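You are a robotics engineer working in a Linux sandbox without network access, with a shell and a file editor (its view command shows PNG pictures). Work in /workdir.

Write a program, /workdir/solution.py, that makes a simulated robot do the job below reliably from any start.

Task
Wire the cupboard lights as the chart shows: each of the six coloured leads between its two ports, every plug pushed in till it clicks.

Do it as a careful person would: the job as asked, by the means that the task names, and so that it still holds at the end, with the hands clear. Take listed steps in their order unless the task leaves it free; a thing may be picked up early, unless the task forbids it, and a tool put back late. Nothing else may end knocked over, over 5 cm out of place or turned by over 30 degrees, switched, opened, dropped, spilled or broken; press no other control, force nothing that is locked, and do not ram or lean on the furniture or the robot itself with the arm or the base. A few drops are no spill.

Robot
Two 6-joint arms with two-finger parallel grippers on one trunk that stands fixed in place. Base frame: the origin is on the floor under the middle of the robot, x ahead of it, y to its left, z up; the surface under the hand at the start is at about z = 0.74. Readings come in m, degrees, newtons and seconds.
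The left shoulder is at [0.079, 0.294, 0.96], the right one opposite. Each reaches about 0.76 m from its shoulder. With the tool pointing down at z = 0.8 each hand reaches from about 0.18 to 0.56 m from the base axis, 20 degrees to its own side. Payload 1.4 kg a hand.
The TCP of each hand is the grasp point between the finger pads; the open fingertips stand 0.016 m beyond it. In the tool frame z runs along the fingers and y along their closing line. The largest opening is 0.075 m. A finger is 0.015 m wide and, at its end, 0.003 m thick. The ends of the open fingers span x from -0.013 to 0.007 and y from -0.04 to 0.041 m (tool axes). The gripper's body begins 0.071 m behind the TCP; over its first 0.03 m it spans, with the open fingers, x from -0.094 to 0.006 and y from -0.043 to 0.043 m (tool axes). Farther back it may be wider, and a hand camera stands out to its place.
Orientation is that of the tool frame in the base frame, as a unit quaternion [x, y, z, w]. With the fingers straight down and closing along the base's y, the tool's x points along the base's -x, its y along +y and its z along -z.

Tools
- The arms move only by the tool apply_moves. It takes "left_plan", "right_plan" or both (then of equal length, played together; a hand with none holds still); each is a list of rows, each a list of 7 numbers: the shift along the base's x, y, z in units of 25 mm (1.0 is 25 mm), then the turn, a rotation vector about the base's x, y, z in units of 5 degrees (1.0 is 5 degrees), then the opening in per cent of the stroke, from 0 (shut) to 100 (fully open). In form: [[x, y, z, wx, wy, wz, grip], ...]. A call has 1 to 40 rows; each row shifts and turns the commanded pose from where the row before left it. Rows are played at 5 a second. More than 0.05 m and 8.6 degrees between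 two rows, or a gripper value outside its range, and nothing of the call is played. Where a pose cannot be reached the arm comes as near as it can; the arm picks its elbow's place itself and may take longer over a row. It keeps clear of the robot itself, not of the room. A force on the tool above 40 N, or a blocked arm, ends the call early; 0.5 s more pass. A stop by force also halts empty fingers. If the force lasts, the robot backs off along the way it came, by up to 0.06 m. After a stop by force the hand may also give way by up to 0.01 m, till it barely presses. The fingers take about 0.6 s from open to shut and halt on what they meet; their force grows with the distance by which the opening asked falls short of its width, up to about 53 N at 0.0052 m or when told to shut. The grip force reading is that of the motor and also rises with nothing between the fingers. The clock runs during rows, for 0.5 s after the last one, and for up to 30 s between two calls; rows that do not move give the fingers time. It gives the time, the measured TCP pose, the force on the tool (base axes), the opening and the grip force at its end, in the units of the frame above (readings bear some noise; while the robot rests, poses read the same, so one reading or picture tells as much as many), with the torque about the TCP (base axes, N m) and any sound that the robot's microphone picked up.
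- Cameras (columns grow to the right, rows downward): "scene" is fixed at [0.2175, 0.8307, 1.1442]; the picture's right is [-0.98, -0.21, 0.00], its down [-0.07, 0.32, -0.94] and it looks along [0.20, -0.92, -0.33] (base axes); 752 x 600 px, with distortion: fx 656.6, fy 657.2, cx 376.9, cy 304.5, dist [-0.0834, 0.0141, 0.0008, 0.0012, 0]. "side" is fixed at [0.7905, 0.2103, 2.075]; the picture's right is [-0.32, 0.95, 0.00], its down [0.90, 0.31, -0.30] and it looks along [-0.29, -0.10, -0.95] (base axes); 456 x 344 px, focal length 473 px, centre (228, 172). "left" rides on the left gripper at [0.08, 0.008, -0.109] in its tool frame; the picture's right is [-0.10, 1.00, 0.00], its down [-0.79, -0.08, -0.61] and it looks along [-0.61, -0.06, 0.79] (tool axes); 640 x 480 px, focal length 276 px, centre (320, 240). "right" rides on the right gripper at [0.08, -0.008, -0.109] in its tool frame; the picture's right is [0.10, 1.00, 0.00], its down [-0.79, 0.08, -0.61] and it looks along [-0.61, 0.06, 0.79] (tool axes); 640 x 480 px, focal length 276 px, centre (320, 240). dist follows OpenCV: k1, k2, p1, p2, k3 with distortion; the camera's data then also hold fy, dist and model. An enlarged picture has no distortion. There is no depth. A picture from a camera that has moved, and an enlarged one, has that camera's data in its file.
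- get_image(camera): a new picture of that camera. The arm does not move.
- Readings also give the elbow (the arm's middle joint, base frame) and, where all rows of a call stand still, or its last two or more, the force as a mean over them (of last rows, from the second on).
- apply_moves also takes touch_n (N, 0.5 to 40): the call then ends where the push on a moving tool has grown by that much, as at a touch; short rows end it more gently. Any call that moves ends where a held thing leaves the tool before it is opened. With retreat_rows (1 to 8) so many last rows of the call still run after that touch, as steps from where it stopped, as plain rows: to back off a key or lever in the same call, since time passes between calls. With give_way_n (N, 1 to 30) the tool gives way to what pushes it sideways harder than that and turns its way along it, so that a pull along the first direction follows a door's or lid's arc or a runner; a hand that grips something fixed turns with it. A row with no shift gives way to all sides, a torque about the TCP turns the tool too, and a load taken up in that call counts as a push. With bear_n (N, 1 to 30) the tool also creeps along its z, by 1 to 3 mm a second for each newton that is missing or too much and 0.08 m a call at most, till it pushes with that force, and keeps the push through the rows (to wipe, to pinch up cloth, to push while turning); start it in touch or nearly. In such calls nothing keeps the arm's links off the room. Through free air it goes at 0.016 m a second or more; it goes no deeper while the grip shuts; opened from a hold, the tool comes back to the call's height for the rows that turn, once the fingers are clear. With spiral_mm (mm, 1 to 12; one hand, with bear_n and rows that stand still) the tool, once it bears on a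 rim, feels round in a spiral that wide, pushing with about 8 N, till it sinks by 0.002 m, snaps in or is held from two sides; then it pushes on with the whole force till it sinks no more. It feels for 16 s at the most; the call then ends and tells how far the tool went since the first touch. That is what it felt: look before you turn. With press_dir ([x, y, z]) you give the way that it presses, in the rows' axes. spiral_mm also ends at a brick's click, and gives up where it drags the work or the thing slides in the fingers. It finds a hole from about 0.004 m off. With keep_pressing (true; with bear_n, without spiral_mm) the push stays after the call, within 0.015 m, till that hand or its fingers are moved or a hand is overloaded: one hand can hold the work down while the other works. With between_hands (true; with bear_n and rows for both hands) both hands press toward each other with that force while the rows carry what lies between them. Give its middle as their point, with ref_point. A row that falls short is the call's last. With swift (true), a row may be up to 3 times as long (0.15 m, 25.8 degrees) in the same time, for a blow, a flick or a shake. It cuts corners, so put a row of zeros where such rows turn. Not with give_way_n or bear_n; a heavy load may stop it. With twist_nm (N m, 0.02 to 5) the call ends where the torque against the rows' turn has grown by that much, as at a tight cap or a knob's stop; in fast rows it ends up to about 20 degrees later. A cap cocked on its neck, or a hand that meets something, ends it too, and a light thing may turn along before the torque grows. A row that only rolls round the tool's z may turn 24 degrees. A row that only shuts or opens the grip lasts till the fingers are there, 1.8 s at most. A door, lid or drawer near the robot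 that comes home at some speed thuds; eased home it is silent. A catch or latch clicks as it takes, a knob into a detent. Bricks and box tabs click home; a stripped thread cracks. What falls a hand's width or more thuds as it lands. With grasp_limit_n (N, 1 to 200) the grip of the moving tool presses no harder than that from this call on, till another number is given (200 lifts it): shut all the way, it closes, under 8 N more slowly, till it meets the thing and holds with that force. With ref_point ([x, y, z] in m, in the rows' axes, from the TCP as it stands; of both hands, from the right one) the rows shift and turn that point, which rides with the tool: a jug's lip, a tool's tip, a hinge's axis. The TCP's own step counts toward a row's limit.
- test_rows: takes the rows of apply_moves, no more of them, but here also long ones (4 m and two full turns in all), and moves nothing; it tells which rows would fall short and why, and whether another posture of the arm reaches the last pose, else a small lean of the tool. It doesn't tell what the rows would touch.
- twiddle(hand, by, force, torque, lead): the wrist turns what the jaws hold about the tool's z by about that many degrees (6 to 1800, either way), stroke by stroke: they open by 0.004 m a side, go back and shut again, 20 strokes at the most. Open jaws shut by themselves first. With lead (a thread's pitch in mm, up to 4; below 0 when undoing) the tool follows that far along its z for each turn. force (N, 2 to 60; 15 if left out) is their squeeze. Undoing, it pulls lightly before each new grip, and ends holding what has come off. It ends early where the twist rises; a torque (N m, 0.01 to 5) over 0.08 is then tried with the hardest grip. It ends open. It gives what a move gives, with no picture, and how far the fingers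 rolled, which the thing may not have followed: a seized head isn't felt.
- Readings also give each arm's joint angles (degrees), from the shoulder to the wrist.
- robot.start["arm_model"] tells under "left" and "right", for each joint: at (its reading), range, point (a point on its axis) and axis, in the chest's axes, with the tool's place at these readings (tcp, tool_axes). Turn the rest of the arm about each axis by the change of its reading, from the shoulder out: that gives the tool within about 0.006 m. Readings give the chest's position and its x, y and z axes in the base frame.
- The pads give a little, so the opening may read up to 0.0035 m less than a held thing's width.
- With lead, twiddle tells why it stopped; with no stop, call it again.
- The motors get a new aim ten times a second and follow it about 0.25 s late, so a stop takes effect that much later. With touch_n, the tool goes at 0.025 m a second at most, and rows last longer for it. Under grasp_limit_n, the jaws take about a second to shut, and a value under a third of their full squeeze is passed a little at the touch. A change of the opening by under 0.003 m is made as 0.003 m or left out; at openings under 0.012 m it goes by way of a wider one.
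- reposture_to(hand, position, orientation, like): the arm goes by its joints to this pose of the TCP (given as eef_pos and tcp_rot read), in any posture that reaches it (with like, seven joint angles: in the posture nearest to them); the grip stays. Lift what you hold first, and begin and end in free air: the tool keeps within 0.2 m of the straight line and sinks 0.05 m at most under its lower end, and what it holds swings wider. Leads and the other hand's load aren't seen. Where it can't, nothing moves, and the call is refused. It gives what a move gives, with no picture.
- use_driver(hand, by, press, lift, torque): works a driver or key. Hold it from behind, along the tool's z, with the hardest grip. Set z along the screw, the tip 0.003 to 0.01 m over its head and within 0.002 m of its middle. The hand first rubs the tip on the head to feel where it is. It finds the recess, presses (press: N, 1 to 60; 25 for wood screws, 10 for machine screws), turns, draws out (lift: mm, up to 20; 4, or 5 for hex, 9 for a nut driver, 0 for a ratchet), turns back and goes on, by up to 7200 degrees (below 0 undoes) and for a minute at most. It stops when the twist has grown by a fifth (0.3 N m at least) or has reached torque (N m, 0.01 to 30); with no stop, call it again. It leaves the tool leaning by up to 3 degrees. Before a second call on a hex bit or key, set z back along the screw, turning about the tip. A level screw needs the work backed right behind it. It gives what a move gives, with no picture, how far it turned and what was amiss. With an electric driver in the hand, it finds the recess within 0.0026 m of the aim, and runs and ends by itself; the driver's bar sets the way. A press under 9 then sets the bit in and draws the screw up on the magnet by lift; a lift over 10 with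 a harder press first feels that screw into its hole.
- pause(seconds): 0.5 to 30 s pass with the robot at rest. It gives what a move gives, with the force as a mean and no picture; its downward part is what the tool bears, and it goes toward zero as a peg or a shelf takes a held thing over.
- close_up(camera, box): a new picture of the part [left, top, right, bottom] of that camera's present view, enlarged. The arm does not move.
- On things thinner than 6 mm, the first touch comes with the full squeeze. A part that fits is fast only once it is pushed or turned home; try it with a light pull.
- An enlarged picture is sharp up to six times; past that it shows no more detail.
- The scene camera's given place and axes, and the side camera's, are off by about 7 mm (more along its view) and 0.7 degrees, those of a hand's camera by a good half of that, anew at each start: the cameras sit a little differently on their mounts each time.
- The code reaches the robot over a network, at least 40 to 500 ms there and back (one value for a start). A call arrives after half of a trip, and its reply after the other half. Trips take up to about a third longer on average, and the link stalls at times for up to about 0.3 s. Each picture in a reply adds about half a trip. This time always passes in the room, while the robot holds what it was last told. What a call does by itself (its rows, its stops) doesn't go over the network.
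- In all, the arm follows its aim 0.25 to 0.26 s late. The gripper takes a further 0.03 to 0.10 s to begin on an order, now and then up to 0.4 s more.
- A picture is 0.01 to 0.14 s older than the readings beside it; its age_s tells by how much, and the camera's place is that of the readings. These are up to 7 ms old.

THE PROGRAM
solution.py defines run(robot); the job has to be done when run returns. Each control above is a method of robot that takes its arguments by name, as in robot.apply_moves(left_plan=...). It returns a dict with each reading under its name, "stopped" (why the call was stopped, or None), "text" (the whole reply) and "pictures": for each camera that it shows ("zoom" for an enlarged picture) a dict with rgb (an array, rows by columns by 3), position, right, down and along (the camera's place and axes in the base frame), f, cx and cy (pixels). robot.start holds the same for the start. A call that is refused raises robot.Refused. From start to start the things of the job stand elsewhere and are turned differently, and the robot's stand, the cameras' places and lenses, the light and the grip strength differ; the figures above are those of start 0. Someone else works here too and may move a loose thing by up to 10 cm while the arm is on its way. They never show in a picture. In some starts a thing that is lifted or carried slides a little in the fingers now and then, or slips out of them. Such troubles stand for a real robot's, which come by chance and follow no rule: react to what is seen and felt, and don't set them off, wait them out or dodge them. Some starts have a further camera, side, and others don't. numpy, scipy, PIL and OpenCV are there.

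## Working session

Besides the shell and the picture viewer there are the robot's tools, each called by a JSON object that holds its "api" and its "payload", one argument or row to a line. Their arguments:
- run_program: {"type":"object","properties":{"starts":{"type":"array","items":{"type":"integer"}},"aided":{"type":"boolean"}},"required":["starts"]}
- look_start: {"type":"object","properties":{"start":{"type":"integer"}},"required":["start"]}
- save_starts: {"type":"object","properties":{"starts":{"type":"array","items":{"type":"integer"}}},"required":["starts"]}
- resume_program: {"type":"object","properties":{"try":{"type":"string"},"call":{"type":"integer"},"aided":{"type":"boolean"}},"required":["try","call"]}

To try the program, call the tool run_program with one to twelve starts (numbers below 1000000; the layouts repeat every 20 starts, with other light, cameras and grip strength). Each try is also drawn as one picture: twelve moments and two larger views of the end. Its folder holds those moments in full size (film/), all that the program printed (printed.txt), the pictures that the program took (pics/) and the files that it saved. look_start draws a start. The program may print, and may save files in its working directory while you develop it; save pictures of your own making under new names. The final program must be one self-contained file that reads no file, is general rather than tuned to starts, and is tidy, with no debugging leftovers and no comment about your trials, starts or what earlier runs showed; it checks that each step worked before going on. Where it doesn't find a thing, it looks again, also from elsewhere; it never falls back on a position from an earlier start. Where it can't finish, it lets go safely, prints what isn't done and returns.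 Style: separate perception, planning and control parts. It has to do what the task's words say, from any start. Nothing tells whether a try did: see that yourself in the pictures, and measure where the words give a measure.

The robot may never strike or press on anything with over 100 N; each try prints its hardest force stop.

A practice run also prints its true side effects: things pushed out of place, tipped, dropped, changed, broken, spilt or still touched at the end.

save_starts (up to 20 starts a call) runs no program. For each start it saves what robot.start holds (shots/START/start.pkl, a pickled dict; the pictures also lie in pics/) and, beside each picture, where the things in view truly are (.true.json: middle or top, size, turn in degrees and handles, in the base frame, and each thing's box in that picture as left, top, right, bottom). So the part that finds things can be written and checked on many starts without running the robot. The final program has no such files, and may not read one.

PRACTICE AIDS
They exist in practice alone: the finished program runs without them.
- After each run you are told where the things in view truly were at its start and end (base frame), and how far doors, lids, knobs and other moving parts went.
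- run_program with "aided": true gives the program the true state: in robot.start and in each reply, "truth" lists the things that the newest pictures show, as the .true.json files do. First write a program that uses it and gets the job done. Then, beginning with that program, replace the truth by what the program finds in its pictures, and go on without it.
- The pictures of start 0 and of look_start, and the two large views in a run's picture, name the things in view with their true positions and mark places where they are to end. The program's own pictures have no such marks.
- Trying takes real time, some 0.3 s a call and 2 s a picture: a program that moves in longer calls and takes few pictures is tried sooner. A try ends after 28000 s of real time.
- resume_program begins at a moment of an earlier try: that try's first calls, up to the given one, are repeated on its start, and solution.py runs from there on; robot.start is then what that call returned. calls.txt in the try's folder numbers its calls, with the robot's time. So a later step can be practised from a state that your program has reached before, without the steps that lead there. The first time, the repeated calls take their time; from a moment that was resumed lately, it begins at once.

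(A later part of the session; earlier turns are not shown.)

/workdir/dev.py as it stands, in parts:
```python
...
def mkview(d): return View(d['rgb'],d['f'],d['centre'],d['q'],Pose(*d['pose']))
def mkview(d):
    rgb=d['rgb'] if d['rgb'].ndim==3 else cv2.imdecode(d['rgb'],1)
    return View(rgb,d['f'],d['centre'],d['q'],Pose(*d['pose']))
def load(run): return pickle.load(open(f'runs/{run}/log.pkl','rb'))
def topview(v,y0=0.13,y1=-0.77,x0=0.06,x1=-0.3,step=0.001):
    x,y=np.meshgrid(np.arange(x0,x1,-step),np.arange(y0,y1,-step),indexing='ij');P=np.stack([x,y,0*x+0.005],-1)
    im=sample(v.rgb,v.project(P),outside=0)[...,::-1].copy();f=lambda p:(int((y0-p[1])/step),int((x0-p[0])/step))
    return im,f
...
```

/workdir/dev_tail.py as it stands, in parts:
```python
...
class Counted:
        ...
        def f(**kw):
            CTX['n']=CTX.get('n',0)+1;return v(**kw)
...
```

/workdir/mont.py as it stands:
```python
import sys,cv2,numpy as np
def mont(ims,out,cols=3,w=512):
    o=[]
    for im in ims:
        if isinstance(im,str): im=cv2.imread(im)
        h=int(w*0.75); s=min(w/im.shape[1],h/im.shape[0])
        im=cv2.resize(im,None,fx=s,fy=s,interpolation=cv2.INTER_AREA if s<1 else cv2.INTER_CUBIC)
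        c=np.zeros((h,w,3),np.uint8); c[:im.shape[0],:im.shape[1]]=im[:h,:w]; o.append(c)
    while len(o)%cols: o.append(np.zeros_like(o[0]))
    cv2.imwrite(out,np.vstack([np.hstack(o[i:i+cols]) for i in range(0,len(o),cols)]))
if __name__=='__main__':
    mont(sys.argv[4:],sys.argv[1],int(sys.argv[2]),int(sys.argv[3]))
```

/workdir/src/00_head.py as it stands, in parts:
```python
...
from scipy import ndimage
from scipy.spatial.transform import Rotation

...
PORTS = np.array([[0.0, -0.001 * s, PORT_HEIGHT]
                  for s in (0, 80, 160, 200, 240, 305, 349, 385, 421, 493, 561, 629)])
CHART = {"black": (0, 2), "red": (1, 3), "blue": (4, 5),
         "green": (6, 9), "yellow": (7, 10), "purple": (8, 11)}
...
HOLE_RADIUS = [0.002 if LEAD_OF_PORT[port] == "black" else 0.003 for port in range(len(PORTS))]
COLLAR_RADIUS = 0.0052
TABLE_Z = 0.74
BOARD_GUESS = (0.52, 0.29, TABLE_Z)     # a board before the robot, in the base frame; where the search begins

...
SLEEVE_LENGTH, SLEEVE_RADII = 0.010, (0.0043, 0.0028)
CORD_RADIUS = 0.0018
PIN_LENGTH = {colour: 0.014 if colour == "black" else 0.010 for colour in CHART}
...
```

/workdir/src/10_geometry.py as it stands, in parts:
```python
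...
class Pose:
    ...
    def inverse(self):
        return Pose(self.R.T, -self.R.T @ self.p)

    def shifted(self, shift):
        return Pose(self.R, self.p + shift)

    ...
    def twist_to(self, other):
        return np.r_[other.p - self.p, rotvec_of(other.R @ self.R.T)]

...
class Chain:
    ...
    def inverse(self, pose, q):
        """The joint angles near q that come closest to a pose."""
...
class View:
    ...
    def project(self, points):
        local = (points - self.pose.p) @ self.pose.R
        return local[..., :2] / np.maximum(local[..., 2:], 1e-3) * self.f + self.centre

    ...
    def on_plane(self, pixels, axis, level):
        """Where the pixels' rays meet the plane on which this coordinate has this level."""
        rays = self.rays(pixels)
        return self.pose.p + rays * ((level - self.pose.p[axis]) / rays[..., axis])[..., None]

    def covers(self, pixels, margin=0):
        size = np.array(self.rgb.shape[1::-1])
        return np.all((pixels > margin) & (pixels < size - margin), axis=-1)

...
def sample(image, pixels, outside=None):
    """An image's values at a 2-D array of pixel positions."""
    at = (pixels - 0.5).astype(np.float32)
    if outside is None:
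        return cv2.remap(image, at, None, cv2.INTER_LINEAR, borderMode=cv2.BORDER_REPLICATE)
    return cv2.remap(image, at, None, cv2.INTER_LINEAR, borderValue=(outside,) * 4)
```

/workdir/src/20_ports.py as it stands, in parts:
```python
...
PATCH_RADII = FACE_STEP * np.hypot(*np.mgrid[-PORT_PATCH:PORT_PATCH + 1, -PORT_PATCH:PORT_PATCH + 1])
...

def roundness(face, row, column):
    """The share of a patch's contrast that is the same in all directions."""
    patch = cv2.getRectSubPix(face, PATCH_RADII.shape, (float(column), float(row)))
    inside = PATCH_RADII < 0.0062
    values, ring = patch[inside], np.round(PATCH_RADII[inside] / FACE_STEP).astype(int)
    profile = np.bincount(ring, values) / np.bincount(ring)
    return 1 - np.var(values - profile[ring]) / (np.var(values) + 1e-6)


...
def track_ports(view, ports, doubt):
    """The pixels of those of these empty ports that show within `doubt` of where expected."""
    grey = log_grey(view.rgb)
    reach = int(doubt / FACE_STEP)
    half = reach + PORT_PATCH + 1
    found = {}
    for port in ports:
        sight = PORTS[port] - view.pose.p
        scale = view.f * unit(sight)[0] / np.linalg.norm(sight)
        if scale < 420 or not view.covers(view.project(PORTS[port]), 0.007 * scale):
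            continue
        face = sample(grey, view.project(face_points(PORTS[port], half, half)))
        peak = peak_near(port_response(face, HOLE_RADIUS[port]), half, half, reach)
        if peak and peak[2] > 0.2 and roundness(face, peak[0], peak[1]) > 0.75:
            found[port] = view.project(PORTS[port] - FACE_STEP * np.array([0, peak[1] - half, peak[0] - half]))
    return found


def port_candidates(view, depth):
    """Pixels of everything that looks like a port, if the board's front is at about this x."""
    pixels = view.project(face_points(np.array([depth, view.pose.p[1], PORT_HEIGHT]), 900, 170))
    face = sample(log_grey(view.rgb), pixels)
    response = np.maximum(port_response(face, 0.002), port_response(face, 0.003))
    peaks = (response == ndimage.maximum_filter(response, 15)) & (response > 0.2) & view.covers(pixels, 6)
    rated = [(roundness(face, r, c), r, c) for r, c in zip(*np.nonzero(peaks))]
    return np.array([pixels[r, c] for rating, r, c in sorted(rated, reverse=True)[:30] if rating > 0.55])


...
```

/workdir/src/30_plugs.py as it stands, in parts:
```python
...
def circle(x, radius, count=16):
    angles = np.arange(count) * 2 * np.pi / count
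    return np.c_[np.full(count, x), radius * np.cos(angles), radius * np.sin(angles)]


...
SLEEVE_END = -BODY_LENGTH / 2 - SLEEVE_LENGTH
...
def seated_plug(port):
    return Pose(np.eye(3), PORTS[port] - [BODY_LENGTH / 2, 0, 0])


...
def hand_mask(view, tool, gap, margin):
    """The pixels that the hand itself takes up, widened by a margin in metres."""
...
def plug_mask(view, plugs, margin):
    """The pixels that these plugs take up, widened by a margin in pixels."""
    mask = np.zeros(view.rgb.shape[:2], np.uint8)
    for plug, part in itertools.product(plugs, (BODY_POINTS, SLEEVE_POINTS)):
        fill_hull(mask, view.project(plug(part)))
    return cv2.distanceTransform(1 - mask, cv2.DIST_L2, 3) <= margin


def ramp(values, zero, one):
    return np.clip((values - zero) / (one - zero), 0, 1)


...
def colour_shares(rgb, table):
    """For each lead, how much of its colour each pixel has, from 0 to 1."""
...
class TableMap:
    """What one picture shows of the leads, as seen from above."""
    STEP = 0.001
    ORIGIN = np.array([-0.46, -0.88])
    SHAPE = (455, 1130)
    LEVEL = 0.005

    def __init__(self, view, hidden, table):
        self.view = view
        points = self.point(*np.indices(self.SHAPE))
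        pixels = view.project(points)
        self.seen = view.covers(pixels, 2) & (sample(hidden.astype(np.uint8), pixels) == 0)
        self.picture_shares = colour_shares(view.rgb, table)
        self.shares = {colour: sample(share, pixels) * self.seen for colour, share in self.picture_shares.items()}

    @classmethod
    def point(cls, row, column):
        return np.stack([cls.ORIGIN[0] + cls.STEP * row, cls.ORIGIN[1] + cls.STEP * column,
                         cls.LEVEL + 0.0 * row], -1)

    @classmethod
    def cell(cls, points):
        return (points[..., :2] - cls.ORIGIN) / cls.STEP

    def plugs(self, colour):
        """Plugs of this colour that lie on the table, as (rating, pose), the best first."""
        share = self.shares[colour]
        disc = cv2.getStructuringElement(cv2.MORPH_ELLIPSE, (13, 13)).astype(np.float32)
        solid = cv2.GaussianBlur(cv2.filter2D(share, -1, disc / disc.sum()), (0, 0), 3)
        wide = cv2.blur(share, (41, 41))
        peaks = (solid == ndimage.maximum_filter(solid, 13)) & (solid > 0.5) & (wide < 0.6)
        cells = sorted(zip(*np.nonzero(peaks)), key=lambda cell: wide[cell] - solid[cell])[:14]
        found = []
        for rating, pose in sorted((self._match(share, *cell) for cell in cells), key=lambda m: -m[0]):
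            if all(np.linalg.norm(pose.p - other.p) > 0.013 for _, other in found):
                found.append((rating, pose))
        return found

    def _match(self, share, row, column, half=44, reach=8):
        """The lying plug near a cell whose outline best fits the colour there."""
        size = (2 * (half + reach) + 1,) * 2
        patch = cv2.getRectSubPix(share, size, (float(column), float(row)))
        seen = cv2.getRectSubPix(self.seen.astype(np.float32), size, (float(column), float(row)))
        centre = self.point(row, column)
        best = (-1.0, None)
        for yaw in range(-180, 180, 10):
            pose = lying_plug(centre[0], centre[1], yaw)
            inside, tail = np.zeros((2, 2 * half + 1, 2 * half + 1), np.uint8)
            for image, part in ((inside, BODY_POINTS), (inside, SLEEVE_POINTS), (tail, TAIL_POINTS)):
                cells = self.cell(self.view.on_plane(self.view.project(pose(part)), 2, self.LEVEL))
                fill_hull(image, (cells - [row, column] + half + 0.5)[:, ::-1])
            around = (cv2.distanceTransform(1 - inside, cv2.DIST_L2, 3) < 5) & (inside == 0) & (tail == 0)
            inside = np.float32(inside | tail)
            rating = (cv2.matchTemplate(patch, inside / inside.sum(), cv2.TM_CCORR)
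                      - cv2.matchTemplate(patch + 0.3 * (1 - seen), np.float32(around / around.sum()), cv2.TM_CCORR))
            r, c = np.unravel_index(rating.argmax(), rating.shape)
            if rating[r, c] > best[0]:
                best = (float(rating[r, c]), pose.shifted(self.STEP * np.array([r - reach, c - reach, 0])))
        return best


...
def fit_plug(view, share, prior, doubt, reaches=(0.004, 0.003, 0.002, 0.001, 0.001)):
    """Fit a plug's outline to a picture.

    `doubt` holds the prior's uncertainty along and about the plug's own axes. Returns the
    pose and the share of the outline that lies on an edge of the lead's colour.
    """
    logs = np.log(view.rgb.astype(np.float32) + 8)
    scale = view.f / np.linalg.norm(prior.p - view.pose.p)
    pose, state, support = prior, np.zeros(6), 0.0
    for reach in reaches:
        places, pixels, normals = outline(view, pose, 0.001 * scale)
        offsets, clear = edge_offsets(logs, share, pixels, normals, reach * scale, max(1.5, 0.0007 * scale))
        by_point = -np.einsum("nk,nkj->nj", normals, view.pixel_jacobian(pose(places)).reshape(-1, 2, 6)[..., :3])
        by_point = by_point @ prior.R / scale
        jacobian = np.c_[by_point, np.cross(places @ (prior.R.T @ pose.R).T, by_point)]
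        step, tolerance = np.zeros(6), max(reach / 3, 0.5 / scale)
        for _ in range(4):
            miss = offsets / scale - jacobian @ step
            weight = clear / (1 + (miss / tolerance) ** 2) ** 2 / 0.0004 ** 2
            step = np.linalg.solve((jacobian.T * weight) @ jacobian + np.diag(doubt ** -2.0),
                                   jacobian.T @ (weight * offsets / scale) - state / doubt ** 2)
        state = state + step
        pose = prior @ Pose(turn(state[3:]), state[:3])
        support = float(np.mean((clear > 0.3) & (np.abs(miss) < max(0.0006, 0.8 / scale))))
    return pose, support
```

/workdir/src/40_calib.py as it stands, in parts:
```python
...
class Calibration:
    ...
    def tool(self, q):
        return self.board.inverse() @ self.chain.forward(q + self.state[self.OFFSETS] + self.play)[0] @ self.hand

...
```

View /workdir/v/m.png

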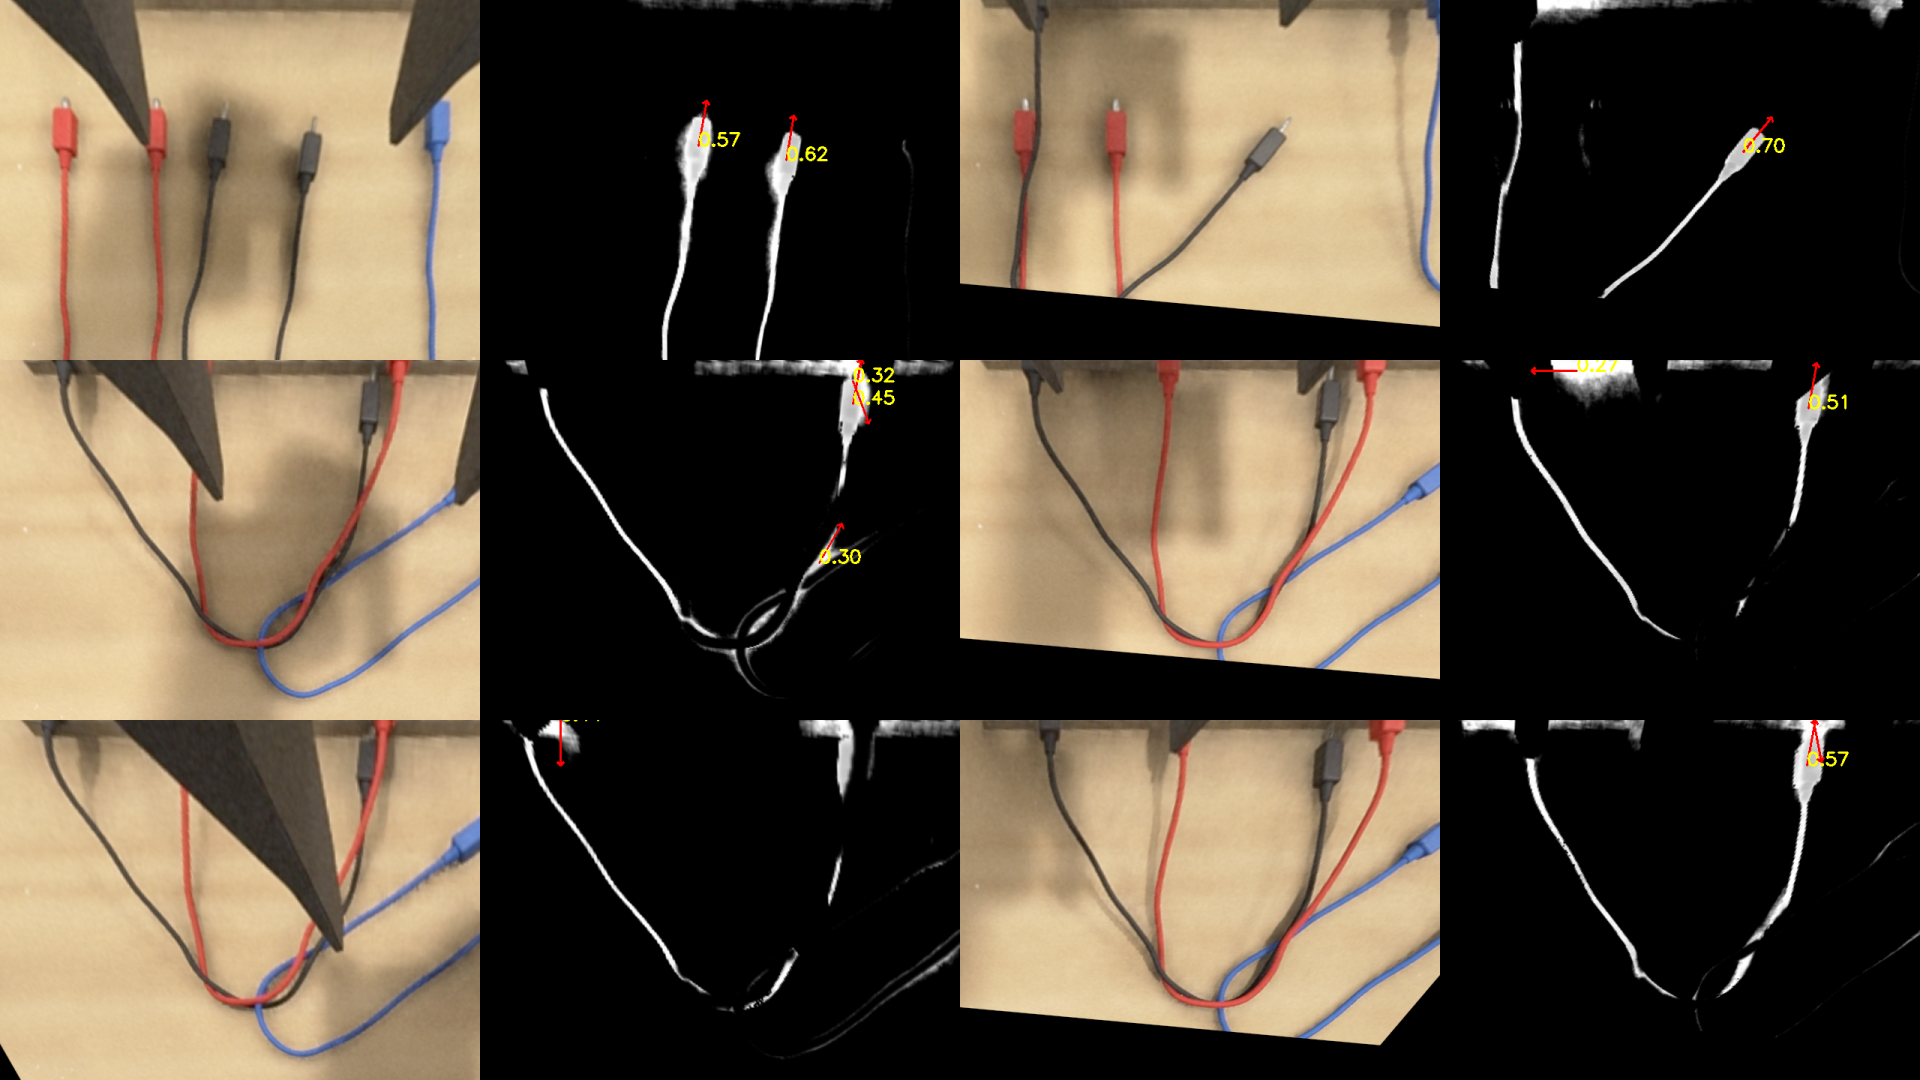

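```bash
cd /workdir; cat > t_hand.py <<'E'
from dev import *
import dev
for run in('011_start0','011_start3'):
    last=None
    for d in load(run):
        if d['tag']=='fit' and d['stage']=='hover': last=None
        if d['tag']=='fit' and d['stage']=='front':
            v=mkview(d['v']);T=Pose(*d['tool']);first=last is None
            if first: last=T.inverse()@Pose(*d['prior'])
            P=T@last;sh=colour_shares(v.rgb,d['table'])[d['colour']]
            if d['colour']=='black': sh=np.where(hand_mask(v,T,d['gap'],0)&~plug_mask(v,[P],0),0,sh).astype(np.float32)
            p,s=fit_plug(v,sh,P,np.array([.002,.0007,.002,.01,.1,.01]),(0.003, 0.002, 0.0015, 0.001, 0.001));t=P.twist_to(p)
            px=track_ports(v,[d['port']],.005)
            print(d['n'],d['colour'],'' if first else 'again',(t[:3]*1e3).round(1),np.degrees(t[3:]).round(1),round(s,2),'port',bool(px))
E
python t_hand.py
```

```text
43 green  [-1.5  0.2  1.4] [-0.2 -0.3 -0.1] 0.9 port True
55 green again [-1.3  0.2  1.3] [-0.1 -0.1 -0.2] 0.91 port True
82 green  [ 0.9 -0.1 -0.2] [0.  1.3 0. ] 0.77 port True
108 yellow  [ 0.5 -0.   0.8] [ 0.   0.8 -0. ] 0.89 port True
170 purple  [ 0.1 -0.   0.4] [ 0.   0.2 -0. ] 0.8 port True
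182 purple again [-0.  -0.   0.4] [ 0.   0.2 -0.1] 0.8 port True
207 purple  [ 0.5 -0.1  0.6] [-0.  -0.2  0. ] 0.84 port False
219 purple again [ 0.5 -0.1  0.6] [ 0.  -0.1  0.1] 0.85 port True
266 red  [ 0.1 -0.1  0.1] [ 0.1  0.1 -0.3] 1.0 port True
290 red  [ 1.4  0.  -1. ] [ 0.   1.5 -0. ] 0.96 port True
316 black  [0.5 0.1 0.5] [-0.1 -2.5 -0. ] 0.85 port True
328 black again [0.5 0.1 0.7] [-0.  -3.6 -0.1] 0.84 port True
374 blue  [-2.2 -0.2  2.1] [-0.  -1.4 -0. ] 0.94 port False
399 blue  [-3.6 -0.2  1. ] [ 0.   0.3 -0. ] 0.98 port False
414 blue again [-2.2 -0.5  0.2] [0.1 0.6 0.2] 0.69 port False
426 blue again [-2.7 -0.5  0.4] [-0.   0.7  0.1] 0.68 port False
43 green  [ 0.7 -0.2  0.5] [-0.   0.6  0. ] 0.88 port True
68 green  [ 0.7 -0.2  0.1] [-0.2 -0.3  0.1] 0.93 port False
80 green again [ 1.1 -0.2  0. ] [-0.1  0.   0.3] 0.86 port True
104 yellow  [ 1.4 -0.1  0.2] [-0.  -2.2 -0.1] 0.95 port False
131 yellow  [-2.1 -0.4  0.4] [-0.   0.9  0.4] 0.95 port False
143 yellow again [-1.7 -0.3  0.1] [0.1 0.9 0.1] 0.93 port True
159 yellow again [-1.9 -0.2  0.5] [0.  5.2 0.1] 0.86 port True
196 blue  [-0.4 -0.2  1. ] [-0.1  0.6  0.2] 0.95 port True
223 blue  [-0.6 -0.2  1.9] [-0.2  0.2  0.1] 0.97 port False
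250 black  [1.9 0.1 0.7] [-0.1  0.1 -0.4] 0.71 port True
276 black  [2.4 0.1 2. ] [-0.1  0.2 -0.3] 0.89 port True
300 red  [1.8 0.3 1.2] [-0.1  0.8 -0.2] 0.89 port True
337 red  [1.4 0.2 0.5] [-0.1 -0.3 -0.1] 0.93 port False
365 purple  [ 1.1 -0.1 -0.4] [-0.1 -0.5 -0. ] 0.91 port True
390 purple  [-0.1 -0.2 -0.2] [-0.1 -0.2  0.1] 0.84 port False
402 purple again [-0.2 -0.2 -0.5] [-0.1  2.5  0.1] 0.93 port True
414 purple again [-0.1 -0.1 -0.8] [-0.1  4.   0.1] 0.93 port True
```

```bash
cd /workdir; python - <<'E'
s=open('src/00_head.py').read()
s=s.replace("from scipy.spatial.transform import Rotation","from scipy.spatial import ConvexHull\nfrom scipy.spatial.transform import Rotation")
s=s.replace("CORD_RADIUS = 0.0018","CORD_LENGTH, CORD_RADIUS = 0.36, 0.0018")
s=s.replace("COLLAR_RADIUS = 0.0052\n","COLLAR_RADIUS = 0.0052\nBASE_PLATE_X, BASE_PLATE_HEIGHT, DEVICE_HEIGHT = -0.013, 0.013, 0.065\n")
open('src/00_head.py','w').write(s)

s=open('src/20_ports.py').read()
s=s.replace('''def roundness(face, row, column):''','''def roundness(face, row, column, radius):''').replace("inside = PATCH_RADII < 0.0062","inside = PATCH_RADII < radius")
s=s.replace("roundness(face, peak[0], peak[1]) > 0.75","roundness(face, peak[0], peak[1], 0.0048) > 0.72").replace("roundness(face, r, c), r, c","roundness(face, r, c, 0.0062), r, c")
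open('src/20_ports.py','w').write(s)

s=open('src/30_plugs.py').read()
s=s.replace('''    SHAPE = (455, 1130)
    LEVEL = 0.005
''','''    SHAPE = (470, 1130)
    LEVEL = 0.005
    CORD_STEP = 0.005
''')
s=s.replace('''        self.seen = view.covers(pixels, 2) & (sample(hidden.astype(np.uint8), pixels) == 0)
        self.picture_shares''','''        self.seen = view.covers(pixels, 2) & (sample(hidden.astype(np.uint8), pixels) == 0)
        self.seen &= points[..., 0] < BASE_PLATE_X
        self.picture_shares''')
s=s.replace('''    def plugs(self, colour):''','''    @classmethod
    def at(cls, image, points):
        """A map's values at these points."""
        return sample(image, cls.cell(points)[None, :, ::-1] + 0.5)[0]

    def flat(self, points):
        """Where points above the table show in the map."""
        return self.view.on_plane(self.view.project(points), 2, self.LEVEL)

    def clutter(self, colour):
        """How much of the other leads shows in each cell."""
        others = np.max([share for other, share in self.shares.items() if other != colour], axis=0)
        return cv2.GaussianBlur(others, (0, 0), 1.5)

    def cord(self, colour, plug, length):
        """Follow the cord from a plug's sleeve, also beneath others, for this length at most."""
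        own = cv2.GaussianBlur(self.shares[colour], (0, 0), 1.2)
        gain = np.maximum(own - 0.4, 0.35 * np.maximum(ramp(self.clutter(colour), 0.0, 0.3), ~self.seen) - 0.4)
        gain = gain.astype(np.float32)
        start, ahead = self.flat(plug([[SLEEVE_END, 0, 0], [SLEEVE_END - 0.01, 0, 0]]))[:, :2]
        bends = np.radians(np.arange(-24, 25, 6))
        paths, bearings, scores = start[None, None], np.array([np.arctan2(*(ahead - start)[::-1])]), np.zeros(1)
        best_score, best = 0.0, paths[0]
        for _ in range(int(length / self.CORD_STEP)):
            parent = np.repeat(np.arange(len(paths)), len(bends))
            bend = np.tile(bends, len(paths))
            bearings = bearings[parent] + bend
            ends = paths[parent, -1] + self.CORD_STEP * np.c_[np.cos(bearings), np.sin(bearings)]
            scores = scores[parent] + self.at(gain, ends) - 1.5 * bend ** 2
            order = np.argsort(-scores)
            states = np.round(np.c_[ends / 0.002, bearings / 0.2])[order]
            kept = order[np.sort(np.unique(states, axis=0, return_index=True)[1])[:300]]
            paths = np.concatenate([paths[parent[kept]], ends[kept, None]], axis=1)
            bearings, scores = bearings[kept], scores[kept]
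            if scores[0] > best_score:
                best_score, best = scores[0], paths[0]
        return best

    def plugs(self, colour):''')
s=s.replace("cells = self.cell(self.view.on_plane(self.view.project(pose(part)), 2, self.LEVEL))","cells = self.cell(self.flat(pose(part)))")
s=s.replace('''    `doubt` holds the prior's uncertainty along and about the plug's own axes. Returns the
    pose and the share of the outline that lies on an edge of the lead's colour.
''','''    `doubt` holds the prior's uncertainty along and about the plug's own axes. Returns the
    pose, and how much of the outline lies on an edge of the lead's colour at its worse end.
''')
s=s.replace('''        support = float(np.mean((clear > 0.3) & (np.abs(miss) < max(0.0006, 0.8 / scale))))
    return pose, support''','''    on_edge = (clear > 0.3) & (np.abs(miss) < max(0.0006, 0.8 / scale))
    ends = (normals[:, 1] > 0.7, normals[:, 1] < -0.7)
    return pose, min(on_edge[end].sum() / max(end.sum(), 1) for end in ends)''')
s=s.replace("pose, state, support = prior, np.zeros(6), 0.0","pose, state = prior, np.zeros(6)")
s+='''

def plug_in_hand(view, share, tool, gap, held):
    """How a plug sits in the fingers, which fix its sides, or None if it isn't made out."""
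    share = share * ~(hand_mask(view, tool, gap, 0.0) & ~plug_mask(view, [tool @ held], 0))
    doubt = np.array([0.002, 0.0007, 0.002, 0.01, 0.1, 0.01])
    plug, support = fit_plug(view, share, tool @ held, doubt, (0.004, 0.002, 0.0015, 0.001, 0.001))
    if support < 0.35:
        return None
    if abs(held.twist_to(tool.inverse() @ plug)[4]) < np.radians(2.5):     # too little to be a slip
        doubt[4] = 0.005
        plug, _ = fit_plug(view, share, tool @ held, doubt, (0.004, 0.002, 0.0015, 0.001, 0.001))
    return tool.inverse() @ plug


def plug_in_port(view, share, port):
    """The plug that sticks in a port, fully or not, or None."""
    doubt = np.array([0.003, 0.002, 0.001, 0.01, 0.02, 0.02])
    plug, support = max((fit_plug(view, share, seated_plug(port).shifted([-out, 0, 0]), doubt) for out in (0.0, 0.006)),
                        key=lambda fit: fit[1])
    return plug if support > 0.35 else None
'''
open('src/30_plugs.py','w').write(s)
E
cat > t_cord.py <<'E'
from dev import *
ims=[];cols=dict(red=(0,0,255),black=(0,0,0),blue=(255,0,0),green=(0,160,0),yellow=(0,200,255),purple=(200,0,160))
for run in sys.argv[1:]:
    for d in load(run):
        if d['tag']=='over':
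            half=[(c,[p for p in P if p in d['seated']][0]) for c,P in CHART.items() if sum(p in d['seated'] for p in P)==1]
            v=mkview(d['v']);half=[h for h in half if abs(PORTS[h[1],1]-v.pose.p[1])<.2]
            if not half: continue
            T=Pose(*d['tool']);hid=hand_mask(v,T,d['gap'],.003)|plug_mask(v,[seated_plug(p) for p in d['seated']],3)
            m=TableMap(v,hid,d['table']);yc=v.pose.p[1];im,f=topview(v,yc+.2,yc-.2,0.02,-0.28,0.001)
            for c,p in half:
                t=time.time();C=m.cord(c,seated_plug(p),CORD_LENGTH+.02)
                for q in C: cv2.circle(im,f(q),1,(255,255,255),-1)
                cv2.putText(im,'%s %d'%(c,len(C)*5),(5,20+20*(c==half[-1][0])),0,.6,(255,255,255),2)
                for R,P in d['lying'][c]:
                    for q in m.cord(c,Pose(R,P),.12): cv2.circle(im,f(q),3,(255,255,0),1)
            ims.append(im)
print(time.time()-t);mont(ims[:20],'v/m.png',5,400)
E
python t_cord.py 011_start0 011_start3
```

```text
0.15821075439453125
```

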